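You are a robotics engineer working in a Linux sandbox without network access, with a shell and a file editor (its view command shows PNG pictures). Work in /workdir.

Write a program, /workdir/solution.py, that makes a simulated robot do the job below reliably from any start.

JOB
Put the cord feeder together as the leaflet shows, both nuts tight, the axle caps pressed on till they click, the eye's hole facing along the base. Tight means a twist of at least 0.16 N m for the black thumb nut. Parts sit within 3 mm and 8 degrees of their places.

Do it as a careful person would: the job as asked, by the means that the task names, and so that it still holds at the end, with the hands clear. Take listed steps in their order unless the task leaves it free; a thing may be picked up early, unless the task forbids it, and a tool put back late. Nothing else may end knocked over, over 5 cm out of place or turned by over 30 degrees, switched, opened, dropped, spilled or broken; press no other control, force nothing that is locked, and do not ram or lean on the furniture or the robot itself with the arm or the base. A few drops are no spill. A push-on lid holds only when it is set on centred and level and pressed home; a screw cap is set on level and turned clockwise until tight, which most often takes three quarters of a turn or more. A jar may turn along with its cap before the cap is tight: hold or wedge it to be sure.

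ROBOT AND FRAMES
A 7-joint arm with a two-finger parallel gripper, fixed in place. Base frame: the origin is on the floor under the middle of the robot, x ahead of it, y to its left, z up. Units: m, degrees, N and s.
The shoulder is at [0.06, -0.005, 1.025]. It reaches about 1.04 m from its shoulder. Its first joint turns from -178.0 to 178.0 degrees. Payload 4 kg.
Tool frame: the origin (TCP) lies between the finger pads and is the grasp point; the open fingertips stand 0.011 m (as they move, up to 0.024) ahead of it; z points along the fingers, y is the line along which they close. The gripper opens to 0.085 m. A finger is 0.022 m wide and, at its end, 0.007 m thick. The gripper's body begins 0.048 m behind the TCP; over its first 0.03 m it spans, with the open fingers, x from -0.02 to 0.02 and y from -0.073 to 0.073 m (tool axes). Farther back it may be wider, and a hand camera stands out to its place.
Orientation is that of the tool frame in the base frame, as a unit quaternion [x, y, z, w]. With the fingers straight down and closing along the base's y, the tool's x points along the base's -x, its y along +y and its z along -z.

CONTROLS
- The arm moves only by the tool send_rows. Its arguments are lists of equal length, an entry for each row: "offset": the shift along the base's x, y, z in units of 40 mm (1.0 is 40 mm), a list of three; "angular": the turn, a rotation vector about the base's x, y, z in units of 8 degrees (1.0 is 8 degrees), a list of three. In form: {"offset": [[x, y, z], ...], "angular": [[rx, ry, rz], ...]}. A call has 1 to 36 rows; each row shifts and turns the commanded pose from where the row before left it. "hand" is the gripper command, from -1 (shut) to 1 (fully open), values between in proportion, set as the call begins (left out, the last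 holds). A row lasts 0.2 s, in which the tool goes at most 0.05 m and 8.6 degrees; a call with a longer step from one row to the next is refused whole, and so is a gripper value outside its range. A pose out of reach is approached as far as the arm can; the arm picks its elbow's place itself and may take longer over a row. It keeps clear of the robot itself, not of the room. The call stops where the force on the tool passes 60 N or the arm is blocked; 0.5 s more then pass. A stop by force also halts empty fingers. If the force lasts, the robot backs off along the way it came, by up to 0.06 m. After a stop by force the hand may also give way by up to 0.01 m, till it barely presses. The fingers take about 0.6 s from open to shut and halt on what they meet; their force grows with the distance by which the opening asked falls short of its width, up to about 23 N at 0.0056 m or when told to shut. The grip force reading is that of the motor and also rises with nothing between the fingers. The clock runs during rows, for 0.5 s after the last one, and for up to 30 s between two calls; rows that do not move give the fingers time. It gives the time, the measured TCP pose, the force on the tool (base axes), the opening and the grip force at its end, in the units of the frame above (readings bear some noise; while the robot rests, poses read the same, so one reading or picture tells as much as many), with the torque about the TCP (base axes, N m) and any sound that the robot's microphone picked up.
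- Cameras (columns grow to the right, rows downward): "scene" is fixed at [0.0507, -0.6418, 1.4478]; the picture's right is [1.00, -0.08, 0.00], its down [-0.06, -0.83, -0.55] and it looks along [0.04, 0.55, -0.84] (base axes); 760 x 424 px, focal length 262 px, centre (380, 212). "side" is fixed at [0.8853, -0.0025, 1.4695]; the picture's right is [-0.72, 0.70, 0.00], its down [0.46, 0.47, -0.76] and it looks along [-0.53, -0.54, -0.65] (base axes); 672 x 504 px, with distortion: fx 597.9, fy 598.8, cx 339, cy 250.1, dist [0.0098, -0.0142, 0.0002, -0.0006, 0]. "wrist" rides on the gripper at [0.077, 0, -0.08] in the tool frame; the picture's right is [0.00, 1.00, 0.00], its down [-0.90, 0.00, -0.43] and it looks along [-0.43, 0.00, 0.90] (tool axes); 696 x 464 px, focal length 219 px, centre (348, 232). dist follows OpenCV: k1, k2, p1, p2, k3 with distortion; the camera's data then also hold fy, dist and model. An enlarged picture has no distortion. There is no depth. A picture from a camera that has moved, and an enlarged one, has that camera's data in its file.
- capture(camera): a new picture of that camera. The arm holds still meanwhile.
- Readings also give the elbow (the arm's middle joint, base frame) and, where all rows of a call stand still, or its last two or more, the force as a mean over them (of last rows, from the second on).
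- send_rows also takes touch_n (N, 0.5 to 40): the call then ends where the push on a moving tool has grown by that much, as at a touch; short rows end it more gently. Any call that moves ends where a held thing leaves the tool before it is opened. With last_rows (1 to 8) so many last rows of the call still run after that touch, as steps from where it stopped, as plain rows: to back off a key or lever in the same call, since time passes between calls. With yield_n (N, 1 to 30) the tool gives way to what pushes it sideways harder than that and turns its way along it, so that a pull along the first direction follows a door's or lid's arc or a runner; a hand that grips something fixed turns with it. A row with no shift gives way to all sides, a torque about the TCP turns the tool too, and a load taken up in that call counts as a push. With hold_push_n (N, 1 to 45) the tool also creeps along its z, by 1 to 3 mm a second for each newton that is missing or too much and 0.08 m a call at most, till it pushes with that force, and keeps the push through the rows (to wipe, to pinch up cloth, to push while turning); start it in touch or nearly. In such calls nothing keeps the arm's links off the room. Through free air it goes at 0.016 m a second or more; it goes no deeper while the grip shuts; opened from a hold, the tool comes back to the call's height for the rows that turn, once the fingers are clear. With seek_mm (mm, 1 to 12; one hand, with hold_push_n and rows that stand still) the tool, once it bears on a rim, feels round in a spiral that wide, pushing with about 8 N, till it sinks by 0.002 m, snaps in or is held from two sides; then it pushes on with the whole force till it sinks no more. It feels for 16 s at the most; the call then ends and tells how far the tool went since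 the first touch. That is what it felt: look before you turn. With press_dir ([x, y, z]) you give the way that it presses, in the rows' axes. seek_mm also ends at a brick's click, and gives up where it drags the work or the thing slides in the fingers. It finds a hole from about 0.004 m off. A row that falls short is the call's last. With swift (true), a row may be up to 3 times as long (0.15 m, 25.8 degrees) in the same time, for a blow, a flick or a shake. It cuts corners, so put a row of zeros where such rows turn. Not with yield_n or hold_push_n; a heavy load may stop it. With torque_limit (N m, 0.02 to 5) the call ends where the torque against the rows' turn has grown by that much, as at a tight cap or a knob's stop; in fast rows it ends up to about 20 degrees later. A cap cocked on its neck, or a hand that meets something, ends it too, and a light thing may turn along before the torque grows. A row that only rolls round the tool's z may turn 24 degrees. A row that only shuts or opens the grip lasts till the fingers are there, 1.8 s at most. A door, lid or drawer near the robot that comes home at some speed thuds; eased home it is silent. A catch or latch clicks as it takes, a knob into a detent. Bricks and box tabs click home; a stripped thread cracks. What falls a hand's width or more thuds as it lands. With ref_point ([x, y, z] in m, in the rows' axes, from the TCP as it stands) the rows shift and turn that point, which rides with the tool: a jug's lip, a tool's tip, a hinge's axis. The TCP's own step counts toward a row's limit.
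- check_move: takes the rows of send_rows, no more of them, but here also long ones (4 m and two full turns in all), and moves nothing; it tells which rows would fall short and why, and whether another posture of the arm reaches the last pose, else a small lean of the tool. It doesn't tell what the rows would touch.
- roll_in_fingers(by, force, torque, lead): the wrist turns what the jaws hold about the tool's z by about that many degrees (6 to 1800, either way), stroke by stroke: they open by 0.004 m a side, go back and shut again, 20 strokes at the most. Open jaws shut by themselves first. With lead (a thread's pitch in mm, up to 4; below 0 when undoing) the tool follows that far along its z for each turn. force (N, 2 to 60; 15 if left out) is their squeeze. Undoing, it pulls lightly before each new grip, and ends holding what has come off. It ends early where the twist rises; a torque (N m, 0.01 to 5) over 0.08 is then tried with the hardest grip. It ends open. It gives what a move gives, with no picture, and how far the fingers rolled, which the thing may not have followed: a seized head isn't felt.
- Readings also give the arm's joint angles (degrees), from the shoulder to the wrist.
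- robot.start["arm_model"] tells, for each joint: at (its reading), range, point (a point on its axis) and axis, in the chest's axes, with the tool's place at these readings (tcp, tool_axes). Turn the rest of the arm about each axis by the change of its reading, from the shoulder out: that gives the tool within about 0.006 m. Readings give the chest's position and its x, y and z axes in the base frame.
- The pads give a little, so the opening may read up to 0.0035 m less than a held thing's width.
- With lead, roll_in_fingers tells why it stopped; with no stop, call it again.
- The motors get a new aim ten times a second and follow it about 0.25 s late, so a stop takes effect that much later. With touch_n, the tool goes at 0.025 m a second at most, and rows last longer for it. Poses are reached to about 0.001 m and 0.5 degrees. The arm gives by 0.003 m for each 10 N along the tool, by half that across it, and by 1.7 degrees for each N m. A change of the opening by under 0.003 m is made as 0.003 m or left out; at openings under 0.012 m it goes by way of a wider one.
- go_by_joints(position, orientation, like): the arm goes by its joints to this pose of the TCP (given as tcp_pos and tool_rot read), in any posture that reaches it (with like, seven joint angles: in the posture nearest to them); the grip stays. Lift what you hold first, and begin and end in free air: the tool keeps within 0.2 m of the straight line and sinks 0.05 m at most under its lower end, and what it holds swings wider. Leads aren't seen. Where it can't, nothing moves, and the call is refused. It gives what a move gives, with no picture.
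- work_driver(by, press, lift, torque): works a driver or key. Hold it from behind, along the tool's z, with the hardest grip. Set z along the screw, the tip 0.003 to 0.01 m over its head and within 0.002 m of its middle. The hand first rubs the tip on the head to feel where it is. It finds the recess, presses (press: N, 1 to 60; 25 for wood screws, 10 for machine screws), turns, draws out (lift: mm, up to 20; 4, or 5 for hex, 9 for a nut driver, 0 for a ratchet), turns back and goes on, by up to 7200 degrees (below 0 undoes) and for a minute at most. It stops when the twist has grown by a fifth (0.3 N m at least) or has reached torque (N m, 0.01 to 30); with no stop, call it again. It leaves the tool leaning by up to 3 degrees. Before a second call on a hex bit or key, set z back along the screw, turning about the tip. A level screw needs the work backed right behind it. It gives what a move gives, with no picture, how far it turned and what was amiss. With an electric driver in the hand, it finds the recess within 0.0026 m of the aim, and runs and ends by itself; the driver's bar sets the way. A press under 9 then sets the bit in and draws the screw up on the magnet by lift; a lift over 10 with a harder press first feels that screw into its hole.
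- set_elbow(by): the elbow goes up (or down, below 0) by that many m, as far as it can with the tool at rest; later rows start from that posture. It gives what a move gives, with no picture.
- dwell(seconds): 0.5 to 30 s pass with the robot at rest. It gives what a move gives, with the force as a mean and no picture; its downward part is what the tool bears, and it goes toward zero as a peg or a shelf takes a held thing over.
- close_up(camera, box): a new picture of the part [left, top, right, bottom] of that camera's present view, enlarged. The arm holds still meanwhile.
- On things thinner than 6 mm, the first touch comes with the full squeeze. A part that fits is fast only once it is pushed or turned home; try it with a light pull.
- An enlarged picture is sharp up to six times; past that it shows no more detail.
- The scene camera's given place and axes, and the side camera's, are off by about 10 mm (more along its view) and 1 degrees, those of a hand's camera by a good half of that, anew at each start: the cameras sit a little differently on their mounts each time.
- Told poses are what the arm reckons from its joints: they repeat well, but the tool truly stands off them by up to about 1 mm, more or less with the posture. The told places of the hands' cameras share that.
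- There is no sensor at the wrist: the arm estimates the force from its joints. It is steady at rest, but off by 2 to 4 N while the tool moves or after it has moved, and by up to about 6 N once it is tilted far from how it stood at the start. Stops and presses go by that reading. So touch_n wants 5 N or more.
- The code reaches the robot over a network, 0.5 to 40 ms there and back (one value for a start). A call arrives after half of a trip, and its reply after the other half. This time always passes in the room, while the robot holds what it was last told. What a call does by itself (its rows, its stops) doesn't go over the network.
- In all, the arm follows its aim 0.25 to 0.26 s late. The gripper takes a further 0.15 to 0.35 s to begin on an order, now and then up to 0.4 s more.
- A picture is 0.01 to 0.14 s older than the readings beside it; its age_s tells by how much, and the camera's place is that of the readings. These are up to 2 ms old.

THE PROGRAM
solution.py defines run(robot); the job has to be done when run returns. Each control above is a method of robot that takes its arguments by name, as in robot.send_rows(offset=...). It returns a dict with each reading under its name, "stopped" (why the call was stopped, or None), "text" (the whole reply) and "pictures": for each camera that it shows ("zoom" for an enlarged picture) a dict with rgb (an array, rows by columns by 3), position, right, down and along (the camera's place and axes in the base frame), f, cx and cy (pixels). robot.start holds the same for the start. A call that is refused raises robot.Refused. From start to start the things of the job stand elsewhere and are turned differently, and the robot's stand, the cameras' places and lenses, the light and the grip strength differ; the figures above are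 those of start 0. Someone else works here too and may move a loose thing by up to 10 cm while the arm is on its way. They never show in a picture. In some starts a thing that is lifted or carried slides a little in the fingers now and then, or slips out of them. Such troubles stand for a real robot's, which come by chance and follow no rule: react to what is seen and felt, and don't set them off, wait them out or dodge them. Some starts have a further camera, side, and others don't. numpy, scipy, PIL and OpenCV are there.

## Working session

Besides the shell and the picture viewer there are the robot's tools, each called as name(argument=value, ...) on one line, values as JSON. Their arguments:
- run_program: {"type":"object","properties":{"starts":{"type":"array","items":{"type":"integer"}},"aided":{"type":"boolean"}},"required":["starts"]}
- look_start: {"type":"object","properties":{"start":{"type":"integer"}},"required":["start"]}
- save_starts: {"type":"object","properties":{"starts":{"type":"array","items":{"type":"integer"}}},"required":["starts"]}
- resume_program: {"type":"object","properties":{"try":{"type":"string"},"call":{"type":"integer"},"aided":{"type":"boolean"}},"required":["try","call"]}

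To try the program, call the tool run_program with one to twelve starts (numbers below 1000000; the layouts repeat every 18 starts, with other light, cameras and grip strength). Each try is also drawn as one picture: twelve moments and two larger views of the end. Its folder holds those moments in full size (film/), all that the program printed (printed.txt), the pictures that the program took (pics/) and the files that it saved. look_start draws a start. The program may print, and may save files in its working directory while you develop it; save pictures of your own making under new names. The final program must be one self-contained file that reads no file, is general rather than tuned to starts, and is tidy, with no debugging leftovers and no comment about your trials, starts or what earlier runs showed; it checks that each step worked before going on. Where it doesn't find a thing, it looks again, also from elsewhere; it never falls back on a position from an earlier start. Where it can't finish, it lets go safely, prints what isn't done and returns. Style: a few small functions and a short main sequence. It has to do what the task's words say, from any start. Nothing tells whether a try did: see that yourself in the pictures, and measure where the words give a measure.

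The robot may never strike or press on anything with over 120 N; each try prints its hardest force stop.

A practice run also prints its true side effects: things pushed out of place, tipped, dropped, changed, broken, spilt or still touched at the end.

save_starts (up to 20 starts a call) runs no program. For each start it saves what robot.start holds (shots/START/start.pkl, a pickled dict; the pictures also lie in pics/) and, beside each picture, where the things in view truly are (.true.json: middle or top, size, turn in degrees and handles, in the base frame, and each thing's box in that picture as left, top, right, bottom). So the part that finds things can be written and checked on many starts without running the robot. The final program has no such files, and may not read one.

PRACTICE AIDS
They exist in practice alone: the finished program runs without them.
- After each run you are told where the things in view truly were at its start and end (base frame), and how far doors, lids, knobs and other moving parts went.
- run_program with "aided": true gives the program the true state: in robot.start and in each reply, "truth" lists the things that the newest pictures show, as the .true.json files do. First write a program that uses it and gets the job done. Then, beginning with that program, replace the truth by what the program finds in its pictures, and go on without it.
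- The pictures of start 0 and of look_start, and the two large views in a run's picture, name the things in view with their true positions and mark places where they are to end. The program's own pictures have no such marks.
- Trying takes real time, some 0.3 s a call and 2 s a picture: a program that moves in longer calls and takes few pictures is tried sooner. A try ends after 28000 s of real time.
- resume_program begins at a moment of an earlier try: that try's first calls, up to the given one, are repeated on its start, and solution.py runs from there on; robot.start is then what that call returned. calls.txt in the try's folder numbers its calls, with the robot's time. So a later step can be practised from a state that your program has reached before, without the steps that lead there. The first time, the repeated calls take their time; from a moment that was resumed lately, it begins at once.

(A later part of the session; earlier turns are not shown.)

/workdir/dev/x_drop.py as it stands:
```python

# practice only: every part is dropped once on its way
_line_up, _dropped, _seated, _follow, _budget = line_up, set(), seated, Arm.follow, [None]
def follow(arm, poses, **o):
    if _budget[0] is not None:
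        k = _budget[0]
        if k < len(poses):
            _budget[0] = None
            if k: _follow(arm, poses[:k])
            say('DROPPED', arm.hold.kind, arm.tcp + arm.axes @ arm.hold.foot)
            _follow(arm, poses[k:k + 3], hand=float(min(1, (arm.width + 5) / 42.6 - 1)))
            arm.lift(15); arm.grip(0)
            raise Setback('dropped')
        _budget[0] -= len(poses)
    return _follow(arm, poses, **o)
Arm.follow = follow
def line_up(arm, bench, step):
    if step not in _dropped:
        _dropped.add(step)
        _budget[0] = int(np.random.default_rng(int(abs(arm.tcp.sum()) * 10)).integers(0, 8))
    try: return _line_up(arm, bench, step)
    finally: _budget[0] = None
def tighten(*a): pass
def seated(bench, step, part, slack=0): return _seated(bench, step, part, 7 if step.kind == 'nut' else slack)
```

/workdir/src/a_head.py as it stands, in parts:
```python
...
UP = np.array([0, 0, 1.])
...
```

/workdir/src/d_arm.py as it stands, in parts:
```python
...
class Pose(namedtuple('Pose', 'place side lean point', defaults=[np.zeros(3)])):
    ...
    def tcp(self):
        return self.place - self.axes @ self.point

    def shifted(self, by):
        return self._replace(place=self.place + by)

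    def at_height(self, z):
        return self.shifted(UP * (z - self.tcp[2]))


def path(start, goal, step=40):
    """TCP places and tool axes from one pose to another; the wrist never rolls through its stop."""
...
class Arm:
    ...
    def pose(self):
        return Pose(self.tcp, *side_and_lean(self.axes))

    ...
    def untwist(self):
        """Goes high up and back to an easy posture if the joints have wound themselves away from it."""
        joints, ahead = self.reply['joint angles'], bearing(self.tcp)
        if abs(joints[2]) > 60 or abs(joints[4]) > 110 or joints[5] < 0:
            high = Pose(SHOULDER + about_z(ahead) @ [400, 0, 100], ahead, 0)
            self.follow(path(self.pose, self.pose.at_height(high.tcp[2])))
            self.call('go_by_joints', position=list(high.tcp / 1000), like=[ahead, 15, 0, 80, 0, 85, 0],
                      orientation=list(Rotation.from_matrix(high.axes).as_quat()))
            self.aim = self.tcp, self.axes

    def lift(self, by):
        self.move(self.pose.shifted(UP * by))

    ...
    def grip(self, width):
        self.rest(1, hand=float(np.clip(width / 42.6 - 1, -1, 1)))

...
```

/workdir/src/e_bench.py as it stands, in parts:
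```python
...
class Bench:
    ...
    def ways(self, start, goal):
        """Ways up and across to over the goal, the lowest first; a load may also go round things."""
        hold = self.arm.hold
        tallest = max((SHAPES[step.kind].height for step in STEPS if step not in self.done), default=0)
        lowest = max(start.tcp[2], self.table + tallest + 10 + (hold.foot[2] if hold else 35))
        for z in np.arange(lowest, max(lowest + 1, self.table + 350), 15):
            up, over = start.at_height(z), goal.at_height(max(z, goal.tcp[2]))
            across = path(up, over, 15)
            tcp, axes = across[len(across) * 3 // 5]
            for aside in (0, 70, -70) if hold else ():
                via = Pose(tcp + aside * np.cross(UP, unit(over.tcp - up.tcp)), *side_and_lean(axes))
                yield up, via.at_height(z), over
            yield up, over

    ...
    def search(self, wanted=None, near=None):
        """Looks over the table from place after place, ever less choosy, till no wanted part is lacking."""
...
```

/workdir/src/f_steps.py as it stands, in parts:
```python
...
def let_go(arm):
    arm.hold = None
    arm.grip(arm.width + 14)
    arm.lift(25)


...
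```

```bash
cd /workdir && grep -v "^on pin\|^    \|^held\|^pin\|^down" runs/022_start126/log.txt | sed -n '/lacking/,$p' | cut -c1-175 | sed 's/array//g; s/  */ /g' | tail -42; n=$(grep -n "does not get" runs/022_start126/log.txt | head -1 | cut -d: -f1); sed -n "$((n-12)),$((n+6))p" runs/022_start126/log.txt | cut -c1-330
```

```text
hover [-1.41 -1.13 -5.2 ] 0.88 1.59 truth (([-1.2, -1. , 0.1]), -102.0, 0)
grasp Hold(kind='nut', foot=([-0. , 0. , 28.72]), lean=0, twist=0) 0 7.48
hover [ 0.33 -0.17 0.03] 0.89 1.59 truth (([-0.9, -1.2, 0.1]), -102.0, 0)
sought {} [-0.94 0.37 5.72]
===== Step(kind='blue pulley', pin='rear axle', seat=18) 553.9
grasp Hold(kind='blue pulley', foot=([-0. , 0. , 23.4]), lean=0, twist=0) 0 -4.25
hover [ 0.75 -0.23 -0.01] 0.99 0.01 truth (([-0.8, -1.2, 0.2]), 18.0, 0)
DROPPED blue pulley [ 110.27 -673.83 823.49]
SETBACK dropped
spot blue pulley 0.13 [202.08 50.48 10. ] (([201.99, 50.18, -0.01]), ([-0., 0., 1.]), (([-1.5, -0.6, 0.2]), 12.0, 0))
grasp Hold(kind='blue pulley', foot=([-0. , 0. , 23.4]), lean=0, twist=0) 0 30.7
hover [ 0.76 -0.59 0.01] 0.95 0.0 truth (([-0.8, -1.2, 0.2]), 12.0, 0)
===== Step(kind='yellow pulley', pin='front axle', seat=18) 602.1
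grasp Hold(kind='yellow pulley', foot=([-0. , 0. , 25.06]), lean=0, twist=0) 0 2.57
hover [ 0.7 -0.54 -0.02] 0.97 0.01 truth (([-1.3, -1. , 0.1]), -1.0, 0)
DROPPED yellow pulley [ 216.37 -472.52 792.84]
SETBACK dropped
spot yellow pulley 0.12 [125.26 -93.85 10. ] (([125.36, -94.47, 0. ]), ([ 0., -0., 1.]), (([-1.7, -1.1, 0.2]), 5.0, 0))
grasp Hold(kind='yellow pulley', foot=([-0. , 0. , 25.06]), lean=0, twist=0) 0 0.08
hover [ 1.12 -0.45 -0.02] 0.96 0.0 truth (([-0.6, -1.5, 0.2]), 5.0, 0)
===== Step(kind='cap', pin='rear axle', seat=33) 644.6
grasp Hold(kind='cap', foot=([-0. , 0. , 28.31]), lean=0, twist=0) 0 -4.66
hover [ 1.02 -0.44 -0.05] 0.98 0.0 truth (([-0.8, -2. , 0.1]), 79.0, 0)
DROPPED cap [ 330.52 -626.49 796.81]
SETBACK dropped
pressed [ 0.94 -0.94 -0.9 ] True
===== Step(kind='cap', pin='front axle', seat=33) 675.2
grasp Hold(kind='cap', foot=([-0. , 0. , 28.31]), lean=0, twist=0) 0 -1.39
hover [ 1.06 -0.31 -0.04] 0.98 0.0 truth (([-0.2, -1.2, 0.1]), 57.0, 0)
DROPPED cap [ 337.05 -475.09 792.43]
SETBACK dropped
spot cap 0.34 [ 42.76 -114.21 12. ] (([ 39.83, -120.11, 7.98]), ([-0.47, -0.88, 0. ]), (([-1.9, -2.6, 1.2]), 153.0, 90))
spot eye 0.57 [ 238.01 -228.1 39. ] None
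spot eye 0.98 [ 35.46 -182.49 39. ] (([ 36.06, -181.53, -0.01]), ([ 0., -0., 1.]), (([-1.3, -1.1, 0.7]), 130.0, 0))
grasp Hold(kind='cap', foot=([-7.12, 0. , 27.31]), lean=np.float64(59.99954619777144), twist=0) -30 -57.1
SETBACK the arm does not get where it is sent
SETBACK the arm does not get where it is sent
SETBACK the arm does not get where it is sent
SETBACK the arm does not get where it is sent
SETBACK the arm does not get where it is sent
SETBACK the arm does not get where it is sent
SETBACK the arm does not get where it is sent
    #633 t=698.8 [ 297.  -464.3 1060.4] [-62.77   0.22] F [0.1, -0.7, -0.1] M [0.08, 0.06, -0.3] w 85.1 j [-81.  33. -35.  64.  18.  88. -13.] {'hand': 0.9953051643192488} 1  
    view 136 #634
    view 137 #635
spot cap 0.34 [  42.76 -114.21   12.  ] (array([  39.83, -120.11,    7.98]), array([-0.47, -0.88,  0.  ]), (array([-1.9, -2.6,  1.2]), 153.0, 90))
    view 138 #636
spot eye 0.57 [ 238.01 -228.1    39.  ] None
    view 139 #637
spot eye 0.98 [  35.46 -182.49   39.  ] (array([  36.06, -181.53,   -0.01]), array([ 0., -0.,  1.]), (array([-1.3, -1.1,  0.7]), 130.0, 0))
grasp Hold(kind='cap', foot=array([-7.12,  0.  , 27.31]), lean=np.float64(59.99954619777144), twist=0) -30 -57.1
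    #638 t=705.5 [ 313.7 -488.2 1060. ] [261.11 -19.36] F [-1.2, -0.3, 0.7] M [0.09, -0.18, -0.31] w 85.1 j [-72.  52. -19.  27.   3. 118. -40.] {} 8  ['out of reach, approached as far as the arm can: row 6 (row 6: joint 6 at its end (1 is at the shoulder); short by 0.005 m and 6.0 degrees)']
    #639 t=706.2 [ 314.3 -489.  1059.2] [259.57 -19.49] F [-0.5, 0.2, 1.1] M [0.0, -0.41, 0.09] w 85.1 j [-73.  52. -20.  27.   2. 117. -41.] {} 3  ['out of reach, approached as far as the arm can: row 1 (row 1: joint 6 at its end (1 is at the shoulder); short by 0.005 m and 5.0 degrees)']
    #640 t=706.9 [ 313.9 -489.1 1059.4] [258.15 -20.18] F [-1.3, 0.4, 0.3] M [0.26, -0.15, -0.16] w 85.1 j [-73.  52. -20.  27.   2. 117. -42.] {} 3  ['out of reach, approached as far as the arm can: row 1 (row 1: joint 6 at its end (1 is at the shoulder); short by 0.005 m and 5.0 degrees)']
SETBACK the arm does not get where it is sent
    #641 t=707.6 [ 313.8 -489.1 1059.5] [258.13 -20.27] F [-1.2, 0.4, 0.4] M [0.26, -0.13, -0.15] w 85.1 j [-73.  52. -20.  27.   2. 117. -42.] {'hand': 1.0} 1  
    #642 t=708.3 [ 313.4 -488.3 1062.7] [258.15 -20.18] F [-1.3, -0.4, -0.1] M [0.31, -0.15, -0.18] w 85.1 j [-73.  52. -20.  27.   2. 118. -42.] {} 1  ['out of reach, approached as far as the arm can: row 1 (row 1: joint 6 at its end (1 is at the shoulder); short by 0.022 m and 1.0 degrees)']
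    #643 t=709.1 [ 312.  -487.9 1073.9] [257.59 -19.38] F [1.0, -0.2, -0.1] M [0.13, 0.04, -0.1] w 85.1 j [-72.  50. -12.  27.  -4. 118. -41.] {} 1  ['out of reach, approached as far as the arm can: row 1 (row 1: joint 6 at its end (1 is at the shoulder); short by 0.011 m and 1.0 degrees)']
    #644 t=710.0 [ 311.8 -487.9 1073.9] [257.59 -19.38] F [1.0, -0.3, -0.4] M [0.15, 0.04, -0.11] w 85.1 j [-72.  50. -12.  27.  -4. 118. -41.] {} 1  ['out of reach, approached as far as the arm can: row 1 (row 1: joint 6 at its end (1 is at the shoulder); short by 0.01 m and 2.0 degrees)']
SETBACK the arm does not get where it is sent
    #645 t=710.7 [ 311.8 -487.9 1073.9] [257.62 -19.37] F [1.1, -0.2, -0.4] M [0.13, 0.05, -0.09] w 85.1 j [-72.  50. -12.  27.  -4. 118. -41.] {'hand': 1.0} 1  
```

```bash
cd /workdir && python - <<'EOF'
def sub(path, old, new):
    s=open(path).read(); assert s.count(old)==1,(path,old,s.count(old)); open(path,'w').write(s.replace(old,new))
sub('src/e_bench.py',"""        lowest = max(start.tcp[2], self.table + tallest + 10 + (hold.foot[2] if hold else 35))
        for z in np.arange(lowest, max(lowest + 1, self.table + 350), 15):
            up, over = start.at_height(z), goal.at_height(max(z, goal.tcp[2]))
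""","""        for z in self.table + np.arange(tallest + 10 + (hold.foot[2] if hold else 40), 350, 15):
            up, over = (pose.at_height(max(z, pose.tcp[2])) for pose in (start, goal))
""")
sub('src/d_arm.py',"if abs(joints[2]) > 60 or abs(joints[4]) > 110 or joints[5] < 0:","if joints[5] < 0 or (np.abs(joints) > [150, 120, 60, 180, 110, 113, 168]).any():")
sub('src/f_steps.py',"""    arm.grip(arm.width + 14)
    arm.lift(25)
""","""    arm.grip(arm.width + 14)
    arm.follow(path(arm.pose, arm.pose.shifted(UP * 25)))
""")
EOF
dev/build.sh dev/x_drop.py; n=$(grep -n "fingers missed" runs/022_start126/log.txt | head -1 | cut -d: -f1); sed -n "$((n-9)),$((n+40))p" runs/022_start126/log.txt | grep -v "on pin\|view" | cut -c1-200 | sed 's/array//g; s/  */ /g' | grep -v "^ #.*{} " ; python - <<'EOF'
import glob,re,numpy as np
J=[]
for r in glob.glob('/workdir/runs/018*/log.txt'):
    for l in open(r):
        m=re.search(r' j \[(.*?)\]',l)
        if m: J.append(np.array(m.group(1).split(),float))
J=np.array(J); print(J.min(0),J.max(0))
EOF
```

```text
1303 solution.py
grasp Hold(kind='green collar', foot=([-3.82, 0. , 25.97]), lean=10, twist=0) 10 -1.11
 #160 t=181.1 [ 494.6 -503.7 811.3] [-50. 9.9] F [0.4, -1.3, 0.6] M [0.3, -0.22, -0.12] w 48.1 j [-55. 55. -12. 66. 13. 51. -9.] {'hand': 0.12676056338028174} 1 
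hover [ 0.88 -0.03 0.06] 0.81 0.0 truth (([-0.6, -0.3, 0.2]), -22.0, 0)
 #163 t=184.2 [ 496.3 -504.3 766.1] [-50. 9.9] F [0.2, -1.0, 1.5] M [0.29, -0.14, -0.02] w 48.1 j [-54. 58. -11. 67. 13. 46. -9.] {'touch_n': 8} 8 
 #164 t=185.5 [ 496.2 -504.3 765.9] [-50. 9.9] F [-0.1, -0.6, 1.2] M [0.14, -0.03, 0.04] w 0.0 j [-54. 58. -11. 67. 13. 46. -9.] {'hand': -1.0} 1 
SETBACK the fingers missed the green collar
 #165 t=186.6 [ 496.2 -504.3 766.2] [-50. 9.9] F [0.2, -0.6, 1.9] M [0.1, 0.01, -0.03] w 14.0 j [-54. 58. -11. 67. 13. 46. -9.] {'hand': -0.6713615023474179} 1 
 #173 t=195.0 [ 467. -470.9 1060.2] [-48.67 0.05] F [-0.4, -0.2, 0.6] M [0.29, -0.3, -0.23] w 84.9 j [-52. 49. -10. 29. 8. 102. -2.] {'hand': 0.9953051643192488} 1 
spot green collar 0.11 [ -61.57 -119.22 8. ] (([ -61.55, -119.43, 0.01]), ([-0., 0., 1.]), (([-1.8, -1.4, 0.2]), -10.0, 0))
spot cap 0.34 [ -21.02 -125.74 12. ] (([ -19.62, -126.55, -0.01]), ([0., 0., 1.]), (([-1.7, -1.2, 0.2]), 79.0, 0))
grasp Hold(kind='green collar', foot=([-3.82, 0. , 25.97]), lean=10, twist=0) 10 12.41
 #179 t=199.8 [ 430.2 -486. 811.3] [-40.15 9.91] F [-0.1, -1.3, 0.0] M [0.38, -0.18, -0.09] w 48.1 j [-61. 49. -13. 80. 11. 43. 6.] {'hand': 0.12676056338028174} 1 
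hover [ 1.12 -0.15 0.08] 0.84 0.0 truth (([-0.6, -1.5, 0.3]), -10.0, 0)
 #182 t=202.9 [ 431.2 -486.4 767.1] [-40.15 9.91] F [-1.0, -0.2, 0.2] M [0.07, -0.23, -0.02] w 48.1 j [-61. 52. -12. 81. 12. 38. 5.] {'touch_n': 8} 8 
 #183 t=204.5 [ 431.4 -486.4 767.5] [-40.04 10.38] F [-1.3, 0.7, 2.5] M [0.14, -0.23, -0.13] w 34.0 j [-61. 52. -12. 82. 12. 37. 5.] {'hand': -1.0} 1 
DROPPED green collar [ 438.84 -511.17 810.98]
 #187 t=208.0 [ 462.7 -583.7 895.6] [-60.12 10.12] F [-0.2, -0.7, 0.0] M [0.38, -0.03, -0.27] w 38.9 j [-57. 56. -6. 46. 6. 69. -8.] {'hand': -0.08450704225352113} 3 
 #189 t=209.8 [ 462.6 -583.4 910.5] [-59.97 10.17] F [-0.6, -0.7, 0.0] M [0.15, -0.32, -0.03] w 0.0 j [-57. 55. -6. 44. 6. 70. -7.] {'hand': -1.0} 1 
SETBACK dropped
 #190 t=211.0 [ 462.6 -583.4 910.5] [-59.97 10.17] F [-0.7, -0.7, 0.0] M [0.15, -0.32, -0.02] w 14.0 j [-57. 55. -6. 44. 6. 70. -7.] {'hand': -0.6713615023474179} 1 
[ -95.   -1.  -78.   13.  -42.   10. -165.] [ 97.  76.  51. 141.  40. 110. 150.]
```

run_program(starts=[127,128,129,130,131,132,133,134], aided=true)

```text
start 127: the program ran to its end; ended at 671 s after 632 calls; force stops 0; side effects: none; picture: runs/023_start127/film.png
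truly, at the start (base frame, m): red brake disc middle [0.405, 0.583, 0.744], turned -172.0 degrees; cord spool middle [0.275, 0.603, 0.77], turned 145.0 degrees; green collar middle [0.233, 0.504, 0.746], turned 98.0 degrees; white tension disc middle [0.394, 0.447, 0.744], turned -42.0 degrees; white tension disc middle [0.568, 0.263, 0.744], turned -147.0 degrees; brass weight middle [0.354, 0.375, 0.748], turned 106.0 degrees; blue pulley middle [0.705, 0.208, 0.747], turned -169.0 degrees; yellow pulley middle [0.505, 0.231, 0.747], turned -62.0 degrees; cream guide eye middle [0.825, 0.376, 0.761], turned 40.0 degrees; black thumb nut middle [0.476, 0.359, 0.747], turned -108.0 degrees; black thumb nut middle [0.44, 0.3, 0.747], turned -14.0 degrees; orange axle cap middle [0.537, 0.295, 0.748], turned -131.0 degrees; orange axle cap middle [0.569, 0.147, 0.748], turned -57.0 degrees
truly, at the end (base frame, m): red brake disc middle [0.519, 0.484, 0.758], turned 160.0 degrees; cord spool middle [0.519, 0.484, 0.792], turned 119.0 degrees; green collar middle [0.469, 0.466, 0.76], turned 75.0 degrees; white tension disc middle [0.394, 0.447, 0.744], turned -42.0 degrees; white tension disc middle [0.568, 0.263, 0.744], turned -147.0 degrees; brass weight middle [0.354, 0.375, 0.748], turned 106.0 degrees; blue pulley middle [0.705, 0.208, 0.747], turned -169.0 degrees; yellow pulley middle [0.505, 0.231, 0.747], turned -62.0 degrees; cream guide eye middle [0.825, 0.376, 0.761], turned 40.0 degrees; black thumb nut middle [0.476, 0.359, 0.747], turned -108.0 degrees; black thumb nut middle [0.44, 0.3, 0.747], turned -14.0 degrees; orange axle cap middle [0.537, 0.295, 0.748], turned -131.0 degrees; orange axle cap middle [0.569, 0.147, 0.748], turned -57.0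 degrees; feeder base middle [0.591, 0.406, 0.796], turned -45.0 degrees; leaflet middle [0.67, 0.638, 0.873], turned -35.0 degrees
SB green collar the green collar is no longer where it was
SB green collar the green collar is no longer where it was
SB green collar the green collar is no longer where it was
SB green collar the green collar is no longer where it was
SB green collar the green collar is no longer where it was
SB green collar the green collar is no longer where it was
SB green collar the green collar is no longer where it was
Stopped: the green collar is no longer where it was. Not done: green collar on the spindle, white disc on the post, white disc on the post, brass weight on the post, nut on the spindle, nut on the post, blue pulley on the rear axle, yellow pulley on the front axle, cap on the rear axle, cap on the front axle, eye on the socket

start 128: the program ran to its end; ended at 36 s after 27 calls; force stops 0; side effects: none; picture: runs/023_start128/film.png
truly, at the start (base frame, m): red brake disc middle [0.488, 0.176, 0.744], turned -83.0 degrees; cord spool middle [0.668, 0.251, 0.77], turned -92.0 degrees; green collar middle [0.458, 0.325, 0.746], turned -67.0 degrees; white tension disc middle [0.633, 0.327, 0.744], turned -54.0 degrees; white tension disc middle [0.535, 0.285, 0.744], turned 110.0 degrees; brass weight middle [0.514, -0.118, 0.748], turned -40.0 degrees; blue pulley middle [0.698, -0.181, 0.747], turned -137.0 degrees; yellow pulley middle [0.413, -0.04, 0.747], turned 158.0 degrees; cream guide eye middle [0.551, 0.026, 0.761], turned -14.0 degrees; black thumb nut middle [0.454, 0.037, 0.747], turned 90.0 degrees; black thumb nut middle [0.493, 0.094, 0.747], turned 112.0 degrees; orange axle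 cap middle [0.454, -0.188, 0.748], turned -32.0 degrees; orange axle cap middle [0.559, -0.06, 0.748], turned 103.0 degrees; feeder base middle [0.655, 0.02, 0.796], turned -90.0 degrees
truly, at the end (base frame, m): red brake disc middle [0.488, 0.176, 0.744], turned -83.0 degrees; cord spool middle [0.668, 0.251, 0.77], turned -92.0 degrees; green collar middle [0.458, 0.325, 0.746], turned -67.0 degrees; white tension disc middle [0.633, 0.327, 0.744], turned -54.0 degrees; white tension disc middle [0.535, 0.285, 0.744], turned 110.0 degrees; brass weight middle [0.514, -0.118, 0.748], turned -40.0 degrees; blue pulley middle [0.698, -0.181, 0.747], turned -137.0 degrees; yellow pulley middle [0.413, -0.04, 0.747], turned 158.0 degrees; cream guide eye middle [0.551, 0.026, 0.761], turned -14.0 degrees; black thumb nut middle [0.454, 0.037, 0.747], turned 90.0 degrees; black thumb nut middle [0.493, 0.094, 0.747], turned 112.0 degrees; orange axle cap middle [0.454, -0.188, 0.748], turned -32.0 degrees; orange axle cap middle [0.559, -0.06, 0.748], turned 103.0 degrees; feeder base middle [0.655, 0.02, 0.796], turned -90.0 degrees; leaflet middle [0.85, 0.105, 0.873], turned -95.0 degrees
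Stopped: the base is not where it was seen. Not done: red disc on the spindle, spool on the spindle, green collar on the spindle, white disc on the post, white disc on the post, brass weight on the post, nut on the spindle, nut on the post, blue pulley on the rear axle, yellow pulley on the front axle, cap on the rear axle, cap on the front axle, eye on the socket

start 129: the program ran to its end; ended at 4188 s after 2394 calls; force stops 0; side effects: none; picture: runs/023_start129/film.png
truly, at the start (base frame, m): red brake disc middle [0.219, 0.43, 0.744], turned -160.0 degrees; cord spool middle [0.342, 0.539, 0.77], turned -42.0 degrees; green collar middle [0.25, 0.545, 0.746], turned 82.0 degrees; white tension disc middle [0.304, 0.624, 0.744], turned 137.0 degrees; white tension disc middle [0.352, 0.327, 0.744], turned 39.0 degrees; brass weight middle [0.369, 0.662, 0.748], turned 14.0 degrees; blue pulley middle [0.576, 0.148, 0.747], turned -16.0 degrees; yellow pulley middle [0.464, 0.306, 0.747], turned -24.0 degrees; cream guide eye middle [0.692, 0.259, 0.761], turned 51.0 degrees; black thumb nut middle [0.431, 0.213, 0.747], turned 70.0 degrees; black thumb nut middle [0.377, 0.392, 0.747], turned -149.0 degrees; orange axle cap middle [0.493, 0.197, 0.748], turned -45.0 degrees; orange axle cap middle [0.52, 0.236, 0.748], turned -43.0 degrees
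truly, at the end (base frame, m): red brake disc middle [0.449, 0.484, 0.758], turned 169.0 degrees; cord spool middle [0.448, 0.483, 0.792], turned -37.0 degrees; green collar middle [0.449, 0.484, 0.828], turned 60.0 degrees; white tension disc middle [0.496, 0.412, 0.758], turned 160.0 degrees; white tension disc middle [0.497, 0.412, 0.766], turned 56.0 degrees; brass weight middle [0.497, 0.412, 0.778], turned 9.0 degrees; blue pulley middle [0.576, 0.148, 0.747], turned -16.0 degrees; yellow pulley middle [0.291, 0.403, 0.747], turned 104.0 degrees; cream guide eye middle [0.692, 0.259, 0.761], turned 51.0 degrees; black thumb nut middle [0.448, 0.484, 0.851], turned -36.0 degrees; black thumb nut middle [0.156, 0.134, 0.053], turned 143.0 degrees; orange axle cap middle [0.493, 0.197, 0.748], turned -45.0 degrees; orange axle cap middle [0.407, 0.294, 0.748], turned -27.0 degrees; feeder base middle [0.52, 0.407, 0.796], turned -45.0 degrees
SB green collar the fingers missed the green collar
SB nut no nut is to be seen
SB nut the arm was stopped: stopped in row 8: the held thing left t
SB nut the arm was stopped: stopped in row 1: the held thing left t
SB nut the nut does not stand up
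SB nut the nut does not stand up
SB nut the nut does not stand up
SB nut the nut does not stand up
SB nut the nut does not stand up
Stopped: the nut does not stand up. Not done: nut on the post, blue pulley on the rear axle, yellow pulley on the front axle, cap on the rear axle, cap on the front axle, eye on the socket

start 130: the program ran to its end; ended at 870 s after 764 calls; force stops 0; side effects: none; picture: runs/023_start130/film.png
truly, at the start (base frame, m): red brake disc middle [0.356, 0.524, 0.744], turned -110.0 degrees; cord spool middle [0.324, 0.27, 0.77], turned -4.0 degrees; green collar middle [0.517, 0.182, 0.746], turned 103.0 degrees; white tension disc middle [0.383, 0.216, 0.744], turned -146.0 degrees; white tension disc middle [0.562, 0.008, 0.744], turned 116.0 degrees; brass weight middle [0.517, 0.093, 0.748], turned 142.0 degrees; blue pulley middle [0.717, 0.099, 0.747], turned 120.0 degrees; yellow pulley middle [0.633, 0.063, 0.747], turned -29.0 degrees; cream guide eye middle [0.778, 0.177, 0.761], turned 76.0 degrees; black thumb nut middle [0.413, 0.467, 0.747], turned 159.0 degrees; black thumb nut middle [0.453, 0.206, 0.747], turned 4.0 degrees; orange axle cap middle [0.597, 0.127, 0.748], turned 154.0 degrees; orange axle cap middle [0.61, -0.055, 0.748], turned 111.0 degrees; black rib middle [0.213, 0.741, 0.76], turned 135.0 degrees
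truly, at the end (base frame, m): red brake disc middle [0.519, 0.342, 0.758], turned 17.0 degrees; cord spool middle [0.519, 0.341, 0.792], turned -29.0 degrees; green collar middle [0.519, 0.342, 0.828], turned -172.0 degrees; white tension disc middle [0.569, 0.271, 0.758], turned -164.0 degrees; white tension disc middle [0.568, 0.27, 0.766], turned 150.0 degrees; brass weight middle [0.567, 0.271, 0.778], turned 99.0 degrees; blue pulley middle [0.633, 0.251, 0.765], turned 137.0 degrees; yellow pulley middle [0.636, 0.186, 0.765], turned -1.0 degrees; cream guide eye middle [0.695, 0.189, 0.775], turned -45.0 degrees; black thumb nut middle [0.568, 0.271, 0.804], turned 134.0 degrees; black thumb nut middle [0.519, 0.342, 0.851], turned 4.0 degrees; orange axle cap middle [0.636, 0.186, 0.781], turned 130.0 degrees; orange axle cap middle [0.633, 0.251, 0.781], turned 69.0 degrees; feeder base middle [0.59, 0.265, 0.796], turned -45.0 degrees
SB red disc the red disc is no longer where it was
The cord feeder is put together.

start 131: the program ran to its end; ended at 729 s after 684 calls; force stops 0; side effects: none; picture: runs/023_start131/film.png
truly, at the start (base frame, m): red brake disc middle [0.556, -0.491, 0.744], turned -53.0 degrees; cord spool middle [0.584, -0.607, 0.77], turned 122.0 degrees; green collar middle [0.635, -0.442, 0.746], turned -149.0 degrees; white tension disc middle [0.342, -0.455, 0.744], turned 13.0 degrees; white tension disc middle [0.491, -0.419, 0.744], turned 28.0 degrees; brass weight middle [0.182, -0.617, 0.748], turned 92.0 degrees; blue pulley middle [0.147, -0.482, 0.747], turned 162.0 degrees; yellow pulley middle [0.22, -0.39, 0.747], turned -22.0 degrees; cream guide eye middle [0.135, -0.622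, 0.761], turned 53.0 degrees; black thumb nut middle [0.337, -0.392, 0.747], turned 43.0 degrees; black thumb nut middle [0.164, -0.385, 0.747], turned -175.0 degrees; orange axle cap middle [0.172, -0.56, 0.748], turned -97.0 degrees; orange axle cap middle [0.406, -0.486, 0.748], turned -131.0 degrees
truly, at the end (base frame, m): red brake disc middle [0.475, -0.609, 0.758], turned 60.0 degrees; cord spool middle [0.475, -0.609, 0.792], turned 77.0 degrees; green collar middle [0.45, -0.573, 0.76], turned -135.0 degrees; white tension disc middle [0.342, -0.455, 0.744], turned 13.0 degrees; white tension disc middle [0.491, -0.419, 0.744], turned 28.0 degrees; brass weight middle [0.182, -0.617, 0.748], turned 92.0 degrees; blue pulley middle [0.147, -0.482, 0.747], turned 162.0 degrees; yellow pulley middle [0.22, -0.39, 0.747], turned -22.0 degrees; cream guide eye middle [0.135, -0.622, 0.761], turned 53.0 degrees; black thumb nut middle [0.337, -0.392, 0.747], turned 43.0 degrees; black thumb nut middle [0.164, -0.385, 0.747], turned -175.0 degrees; orange axle cap middle [0.172, -0.56, 0.748], turned -97.0 degrees; orange axle cap middle [0.406, -0.486, 0.748], turned -131.0 degrees; feeder base middle [0.37, -0.605, 0.796], turned 180.0 degrees; leaflet middle [0.376, -0.834, 0.873], turned 170.0 degrees
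SB green collar the green collar is no longer where it was
SB green collar the green collar is no longer where it was
SB green collar the green collar is no longer where it was
SB green collar the green collar is no longer where it was
SB green collar the green collar is no longer where it was
SB green collar the green collar is no longer where it was
SB green collar the green collar is no longer where it was
Stopped: the green collar is no longer where it was. Not done: green collar on the spindle, white disc on the post, white disc on the post, brass weight on the post, nut on the spindle, nut on the post, blue pulley on the rear axle, yellow pulley on the front axle, cap on the rear axle, cap on the front axle, eye on the socket

start 132: the program ran to its end; ended at 768 s after 696 calls; force stops 0; side effects: none; picture: runs/023_start132/film.png
truly, at the start (base frame, m): red brake disc middle [0.535, -0.464, 0.744], turned -174.0 degrees; cord spool middle [0.728, -0.505, 0.77], turned 160.0 degrees; green collar middle [0.613, -0.4, 0.746], turned -26.0 degrees; white tension disc middle [0.323, -0.382, 0.744], turned -41.0 degrees; white tension disc middle [0.625, -0.517, 0.744], turned 129.0 degrees; brass weight middle [0.206, -0.42, 0.748], turned 114.0 degrees; blue pulley middle [0.34, -0.478, 0.747], turned -168.0 degrees; yellow pulley middle [0.411, -0.504, 0.747], turned -47.0 degrees; cream guide eye middle [0.433, -0.418, 0.761], turned -47.0 degrees; black thumb nut middle [0.273, -0.514, 0.747], turned 41.0 degrees; black thumb nut middle [0.234, -0.671, 0.747], turned -142.0 degrees; orange axle cap middle [0.507, -0.41, 0.748], turned 2.0 degrees; orange axle cap middle [0.277, -0.462, 0.748], turned 71.0 degrees
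truly, at the end (base frame, m): red brake disc middle [0.525, -0.608, 0.758], turned -175.0 degrees; cord spool middle [0.525, -0.609, 0.792], turned 150.0 degrees; green collar middle [0.524, -0.609, 0.828], turned -19.0 degrees; white tension disc middle [0.44, -0.593, 0.766], turned -90.0 degrees; white tension disc middle [0.44, -0.593, 0.758], turned 121.0 degrees; brass weight middle [0.44, -0.592, 0.778], turned 129.0 degrees; blue pulley middle [0.38, -0.625, 0.765], turned -114.0 degrees; yellow pulley middle [0.332, -0.581, 0.765], turned -62.0 degrees; cream guide eye middle [0.292, -0.625, 0.775], turned -180.0 degrees; black thumb nut middle [0.44, -0.593, 0.804], turned 138.0 degrees; black thumb nut middle [0.525, -0.609, 0.851], turned -168.0 degrees; orange axle cap middle [0.332, -0.581, 0.781], turned -37.0 degrees; orange axle cap middle [0.38, -0.625, 0.781], turned 53.0 degrees; feeder base middle [0.42, -0.605, 0.796], turned -180.0 degrees
The cord feeder is put together.

start 133: the program ran to its end; ended at 951 s after 803 calls; force stops 0; side effects: none; picture: runs/023_start133/film.png
truly, at the start (base frame, m): red brake disc middle [0.213, 0.493, 0.744], turned -63.0 degrees; cord spool middle [0.235, 0.601, 0.77], turned -129.0 degrees; green collar middle [0.262, 0.413, 0.746], turned -149.0 degrees; white tension disc middle [0.388, 0.63, 0.744], turned -151.0 degrees; white tension disc middle [0.362, 0.556, 0.744], turned 10.0 degrees; brass weight middle [0.371, 0.311, 0.748], turned 83.0 degrees; blue pulley middle [0.647, 0.217, 0.747], turned -37.0 degrees; yellow pulley middle [0.46, 0.172, 0.747], turned -27.0 degrees; cream guide eye middle [0.484, 0.292, 0.761], turned -50.0 degrees; black thumb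 nut middle [0.352, 0.245, 0.747], turned 145.0 degrees; black thumb nut middle [0.373, 0.404, 0.747], turned -154.0 degrees; orange axle cap middle [0.512, 0.135, 0.748], turned 161.0 degrees; orange axle cap middle [0.32, 0.281, 0.748], turned 89.0 degrees; feeder base middle [0.52, 0.407, 0.796], turned -45.0 degrees; leaflet middle [0.603, 0.633, 0.873], turned -48.0 degrees
truly, at the end (base frame, m): red brake disc middle [0.448, 0.484, 0.758], turned -88.0 degrees; cord spool middle [0.448, 0.483, 0.792], turned -158.0 degrees; green collar middle [0.449, 0.484, 0.828], turned -162.0 degrees; white tension disc middle [0.498, 0.412, 0.758], turned 133.0 degrees; white tension disc middle [0.497, 0.412, 0.766], turned 173.0 degrees; brass weight middle [0.497, 0.412, 0.778], turned 112.0 degrees; blue pulley middle [0.563, 0.393, 0.765], turned -55.0 degrees; yellow pulley middle [0.565, 0.327, 0.765], turned -32.0 degrees; cream guide eye middle [0.624, 0.33, 0.775], turned -45.0 degrees; black thumb nut middle [0.497, 0.412, 0.804], turned 121.0 degrees; black thumb nut middle [0.448, 0.484, 0.851], turned 123.0 degrees; orange axle cap middle [0.565, 0.327, 0.781], turned -173.0 degrees; orange axle cap middle [0.562, 0.392, 0.781], turned 69.0 degrees; feeder base middle [0.52, 0.407, 0.796], turned -45.0 degrees
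SB nut the fingers missed the nut
The cord feeder is put together.

start 134: the program ran to its end; ended at 1111 s after 809 calls; force stops 0; side effects: none; picture: runs/023_start134/film.png
truly, at the start (base frame, m): red brake disc middle [0.431, 0.482, 0.744], turned -59.0 degrees; cord spool middle [0.48, 0.393, 0.77], turned -72.0 degrees; green collar middle [0.334, 0.253, 0.746], turned 71.0 degrees; white tension disc middle [0.5, 0.537, 0.744], turned -178.0 degrees; white tension disc middle [0.387, 0.033, 0.744], turned 88.0 degrees; brass weight middle [0.359, 0.392, 0.748], turned -136.0 degrees; blue pulley middle [0.7, -0.041, 0.747], turned -12.0 degrees; yellow pulley middle [0.372, 0.134, 0.747], turned 115.0 degrees; cream guide eye middle [0.309, 0.059, 0.761], turned -152.0 degrees; black thumb nut middle [0.396, 0.261, 0.747], turned 93.0 degrees; black thumb nut middle [0.263, 0.281, 0.747], turned 112.0 degrees; orange axle cap middle [0.342, -0.052, 0.748], turned 127.0 degrees; orange axle cap middle [0.546, -0.03, 0.748], turned -25.0 degrees; feeder base middle [0.505, 0.17, 0.796], turned -90.0 degrees; leaflet middle [0.711, 0.261, 0.873], turned -82.0 degrees
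truly, at the end (base frame, m): red brake disc middle [0.509, 0.275, 0.758], turned -48.0 degrees; cord spool middle [0.478, 0.235, 0.788], turned -73.0 degrees; green collar middle [0.334, 0.253, 0.746], turned 71.0 degrees; white tension disc middle [0.5, 0.537, 0.744], turned -178.0 degrees; white tension disc middle [0.387, 0.033, 0.744], turned 88.0 degrees; brass weight middle [0.359, 0.392, 0.748], turned -136.0 degrees; blue pulley middle [0.7, -0.041, 0.747], turned -12.0 degrees; yellow pulley middle [0.372, 0.134, 0.747], turned 115.0 degrees; cream guide eye middle [0.309, 0.059, 0.761], turned -152.0 degrees; black thumb nut middle [0.396, 0.261, 0.747], turned 93.0 degrees; black thumb nut middle [0.263, 0.281, 0.747], turned 112.0 degrees; orange axle cap middle [0.342, -0.052, 0.748], turned 127.0 degrees; orange axle cap middle [0.546, -0.03, 0.748], turned -25.0 degrees; feeder base middle [0.505, 0.17, 0.796], turned -90.0 degrees; leaflet middle [0.711, 0.261, 0.873], turned -82.0 degrees
SB spool the spool is no longer where it was
SB spool the spool is no longer where it was
SB spool the spool is no longer where it was
SB spool the spool is no longer where it was
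SB spool the spool is no longer where it was
SB spool the spool is no longer where it was
SB spool the spool is no longer where it was
Stopped: the spool is no longer where it was. Not done: spool on the spindle, green collar on the spindle, white disc on the post, white disc on the post, brass weight on the post, nut on the spindle, nut on the post, blue pulley on the rear axle, yellow pulley on the front axle, cap on the rear axle, cap on the front axle, eye on the socket
```

```bash
cd /workdir; cut -c1-260 runs/023_start128/log.txt | tail -14; grep -h "^calibrated\|^level" runs/0{15,18,19,23}*/log.txt | cut -c1-110 | paste - - | awk '{print}' | tr -s ' ' | cut -c1-140; for r in 127 131 134; do echo == $r; grep -v "^on pin\|^    \|^held\|^pin\|^down" runs/023_start$r/log.txt | tail -8 | sed 's/array//g; s/  */ /g' | cut -c1-175; done
```

```text
    #15 t=18.9 [633.3  -2.3 913. ] [90.16  0.16] F [-2.2, -0.7, 1.4] M [0.19, -0.38, 0.08] w 85.1 j [ -8.  43. -14.  69.  10.  69.  84.] {} 12  
    #16 t=19.6 [633.   -2.4 914.1] [90.    0.08] F [-1.4, -0.6, 1.3] M [0.11, -0.17, 0.07] w 85.1 j [ -8.  43. -14.  69.  10.  69.  83.] {} 1  
    view 5 #17
    #18 t=22.7 [634.5  18.5 919.3] [-0.34  0.23] F [-1.6, -1.7, -0.1] M [0.2, -0.29, 0.15] w 85.1 j [ 5. 42.  7. 69. -5. 69.  2.] {} 12  
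    #19 t=23.4 [634.1  18.3 920.2] [-0.11  0.23] F [-1.6, -1.6, -0.3] M [0.23, -0.43, 0.05] w 85.1 j [ 5. 42.  7. 69. -5. 69.  2.] {} 1  
    view 6 #20
    #21 t=26.4 [634.6  38.  927.9] [269.68   0.08] F [-0.9, -0.8, 1.2] M [0.23, -0.14, -0.11] w 85.1 j [ 19.  43.  30.  69. -21.  73. -80.] {} 12  
    #22 t=27.1 [634.3  37.9 927.1] [269.84   0.08] F [-0.9, -1.2, 1.0] M [0.22, -0.19, -0.07] w 85.1 j [ 19.  43.  30.  69. -21.  73. -80.] {} 1  
    view 7 #23
calibrated [ -2.07   5.4  -22.57   0.53  -0.59   0.02 654.05  18.01 766.41 -90.03] 0.99
    #24 t=29.5 [634.3  37.9 927.2] [269.84   0.08] F [-0.9, -1.3, 1.1] M [0.24, -0.18, -0.06] w 0.0 j [ 19.  43.  30.  69. -21.  73. -80.] {'hand': -1.0} 1  
    #25 t=30.4 [628.5 -11.8 944.1] [269.84  -0.08] F [-0.9, -0.2, 0.7] M [0.1, 0.04, 0.01] w 0.0 j [ 14.  41.  30.  69. -20.  75. -75.] {} 2  
    #26 t=31.5 [629.7 -12.2 826.6] [269.92   0.  ] F [-0.3, 0.6, 2.8] M [-0.02, 0.14, -0.04] w 0.0 j [ 13.  49.  27.  77. -24.  60. -72.] {} 3  
    #27 t=35.6 [629.4 -12.2 783. ] [269.92   0.  ] F [-0.4, -0.8, 1.5] M [0.14, 0.01, 0.08] w 0.0 j [ 12.  52.  26.  79. -25.  54. -71.] {'touch_n': 6} 18  
calibrated [ -4.22 -3.02 -0.92 0.14 -0.2 -0.22 418.85 -604.03 744.24 179.56] 0.95	level -4.46 739.78
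calibrated [ 1.18 -6.44 -2.78 -0.02 0.5 0.22 369.02 -655.96 730.58 179.98] 0.92	level 9.6 740.18
calibrated [ -2.67 3.3 1.48 -0.17 0.03 0.77 369.3 -653.94 740.26 -180.01] 0.93	level -0.58 739.68
calibrated [ -1.45 4.06 1.82 -0.18 0.09 -0.16 418.77 -555.73 741.21 180.26] 0.96	level -1.43 739.78
calibrated [ 3.01 -4.01 -1.22 -0.78 0.26 0.55 605.24 170.49 732.36 -90.19] 0.94	level 7.82 740.18
calibrated [ -0.84 -3. -2.52 -0.39 -0.65 0.68 588.73 405.93 738.26 -45.22] 0.93	level 1.32 739.58
calibrated [ -2.07 1.99 0.62 -0.11 -0.12 0.18 320.35 -656.76 745.81 179.53] 0.96	level -5.53 740.28
calibrated [ 2.39 0.98 0.95 0.19 -0.5 0.22 369.92 -606.53 740.36 -179.99] 0.97	level -0.78 739.58
calibrated [ -1.95 -1.8 -0.55 -1.01 -0.35 -0.5 589.31 404.54 737.27 -44.84] 0.94	level 2.21 739.48
calibrated [ 1.56 -4.24 -1.26 -0.25 -0.54 -0.8 652.87 19.98 743.97 -90.11] 0.93	level -4.29 739.68
calibrated [ 1.9 -0.03 0.48 -0.11 -0.14 -0.02 519.75 477.27 743.29 -45.09] 0.92	level -4.01 739.28
calibrated [ -0.83 -3.52 -1.18 -0.39 -0.66 0.76 588.83 405.95 736.74 -45.29] 0.95	level 2.74 739.48
calibrated [ -2. 1.73 1. -0.1 -0.06 -0.14 320.53 -656.85 745.32 179.84] 0.92	level -5.04 740.28
calibrated [ -2.4 -1.52 -0.14 -0.94 -0.06 -1.16 589.23 404.71 736.9 -44.13] 0.92	level 2.48 739.38
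calibrated [ 2.12 -4.48 -0.64 -0.22 -0.68 -0.64 652.9 20.01 743.33 -90.33] 0.95	level -3.85 739.48
calibrated [ 1.24 4.93 1.73 0.12 0.63 -0.59 520.32 405.77 750.36 -44.66] 0.89	level -10.88 739.48
calibrated [ -0.7 4. 2.92 -0.65 -0.2 -0.01 591.07 266.07 747.17 -44.88] 0.88	level -7.19 739.98
calibrated [ -2.94 6.94 4.21 -0.52 0.13 -0.06 371.34 -605.27 748.95 -180.02] 0.91	level -9.47 739.48
calibrated [ -1.87 -0.85 -1.46 0.06 -0.07 0.2 422.88 -603.79 747.15 -180.06] 0.92	level -7.57 739.58
calibrated [ -3.46 -2.91 -0.61 0.15 -0.41 0.1 519. 409.58 742.86 -45.45] 0.95	level -3.38 739.48
calibrated [ 2.47 -0.32 -0.9 0.55 -0.26 -0.49 507.15 170.63 740.6 -90.16] 0.95	level -0.52 740.08
calibrated [ 7.37 -2.95 -3.78 0.18 -0.67 0.36 588.63 408.14 736.79 -45.29] 0.95	level 3.29 740.08
calibrated [ -0.18 1.07 -9.59 -0.53 -0.06 0.03 369.67 -655.81 749.2 180.04] 0.96	level -9.72 739.48
calibrated [ 6.18 1.72 -2.41 0.33 0.01 -0.07 421.49 -555.07 740.53 180.04] 0.95	level -0.65 739.88
calibrated [ 0.71 -0.95 0.11 0.08 -0.15 -0.17 519.9 477.83 740.49 -44.85] 0.94	level -1.71 738.78
calibrated [ -0.49 4.88 0.99 0.13 0.2 0.02 603.16 169.43 747.33 -90.02] 0.93	level -7.45 739.88
calibrated [ -1.83 -1.28 0.27 0.2 -0.06 -0.34 591.05 407.74 738.97 -44.98] 0.94	level 0.91 739.88
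calibrated [ -1.31 -8.3 3.28 0.28 0.14 -0.37 319.67 -656.25 728.94 179.88] 0.99	level 10.64 739.58
calibrated [ -4.99 2.73 3.44 -0.66 -0.14 0.23 589.42 407.57 746.57 -44.98] 0.92	level -6.89 739.68
calibrated [ -2.07 5.4 -22.57 0.53 -0.59 0.02 654.05 18.01 766.41 -90.03] 0.99	calibrated [ -2.89 4.3 -0.81 0.2 0.19 -0.05 519.15 407.73 752
level -12.64 739.78	calibrated [ -5.71 0.67 -0.63 0.14 -0.45 -0.7 589.68 265.61 740.46 -45.02] 0.92
level -0.78 739.68	calibrated [ 1.62 -3.34 0.76 -0.37 -0.33 -0.05 370.65 -606.65 729.32 -180.09] 0.95
level 10.36 739.68	calibrated [ 2.53 2.47 -2.98 -0.72 0.07 0.64 419.69 -604.15 740.07 -179.92] 0.94
level -0.49 739.58	calibrated [ 5.47 -5.05 2.82 -0.14 -0.22 -0.17 519.78 404.96 726.86 -45.08] 0.93
level 12.82 739.68	calibrated [ 5.11 -2.45 3.42 0.07 -0.26 0.31 503.86 168.15 729.69 -90.03] 0.94
level 9.69 739.38	
== 127
spot green collar 0.4 [-135.78 -39.01 8. ] (([-127.75, -43.93, 13.98]), ([-0., 0., 1.]), (([-1. , 0.8, -0.3]), 75.0, 0))
spot green collar 0.64 [-116.21 -42.25 8. ] (([-127.68, -44.35, 13.97]), ([ 0., -0., 1.]), (([-1.2, 0.5, -0.3]), 75.0, 0))
spot green collar 1.08 [-131.05 -48.08 8. ] (([-127.73, -43.98, 13.99]), ([-0., 0., 1.]), (([-1. , 0.7, -0.3]), 75.0, 0))
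spot green collar 0.59 [-144.06 -40.05 8. ] (([-128.17, -43.26, 13.96]), ([-0., 0., 1.]), (([-0.8, 1.6, -0.4]), 75.0, 0))
spot green collar 0.56 [-143.71 -38.88 8. ] (([-128.68, -43.45, 13.96]), ([-0., 0., 1.]), (([-1.3, 1.8, -0.4]), 75.0, 0))
grasp Hold(kind='green collar', foot=([-0. , 0. , 24.68]), lean=0, twist=0) 0 -49.2
hover [ 0.45 -0.95 0. ] 0.22 0.01 truth (([-0.9, 0.8, -0.4]), 75.0, 0)
SETBACK the green collar is no longer where it was
== 131
spot green collar 0.69 [-75.12 -26.26 8. ] (([-79.39, -32.35, 14.02]), ([0., 0., 1.]), (([ 0.1, -1.4, -0.3]), -135.0, 180))
spot green collar 0.69 [-93.55 -36.1 8. ] (([-80.14, -31.77, 13.98]), ([0., 0., 1.]), (([ 0.8, -2. , -0.3]), -135.0, 180))
spot green collar 0.79 [-81.71 -33.04 8. ] (([-80.12, -32.25, 13.97]), ([0., 0., 1.]), (([ 0.8, -1.5, -0.3]), -135.0, 180))
spot green collar 1.01 [-93.9 -28.29 8. ] (([-79.78, -31.96, 13.98]), ([ 0., -0., 1.]), (([ 0.5, -1.8, -0.3]), -135.0, 180))
spot green collar 0.65 [-79.99 -30.43 8. ] (([-79.85, -32.42, 14. ]), ([ 0., -0., 1.]), (([ 0.6, -1.4, -0.3]), -135.0, 180))
grasp Hold(kind='green collar', foot=([-3.82, 0. , 25.97]), lean=10, twist=0) 10 -14.45
hover [ 0.31 0.35 -0.01] 0.3 0.0 truth (([ 0.9, -1. , -0.3]), -135.0, 180)
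SETBACK the green collar is no longer where it was
== 134
spot spool 2.31 [-104.3 -194.75 56. ] None
spot spool 0.8 [-68.2 -22.86 56. ] None
spot spool 2.06 [ 286.26 -255.51 56. ] None
spot spool 0.87 [-66. -23.47 56. ] None
spot spool 0.61 [-62.81 -27.47 56. ] (([-61.14, -29.44, 14.06]), ([-0., -0., 1.]), (([-3.5, -5.7, -4.6]), -73.0, 9))
grasp Hold(kind='spool', foot=([-0. , 0. , 59.7]), lean=0, twist=0) 0 40.47
hover [-0.61 -1.01 0.1 ] 0.39 0.0 truth (([-4.2, -6.7, -4.5]), -73.0, 9)
SETBACK the spool is no longer where it was
```

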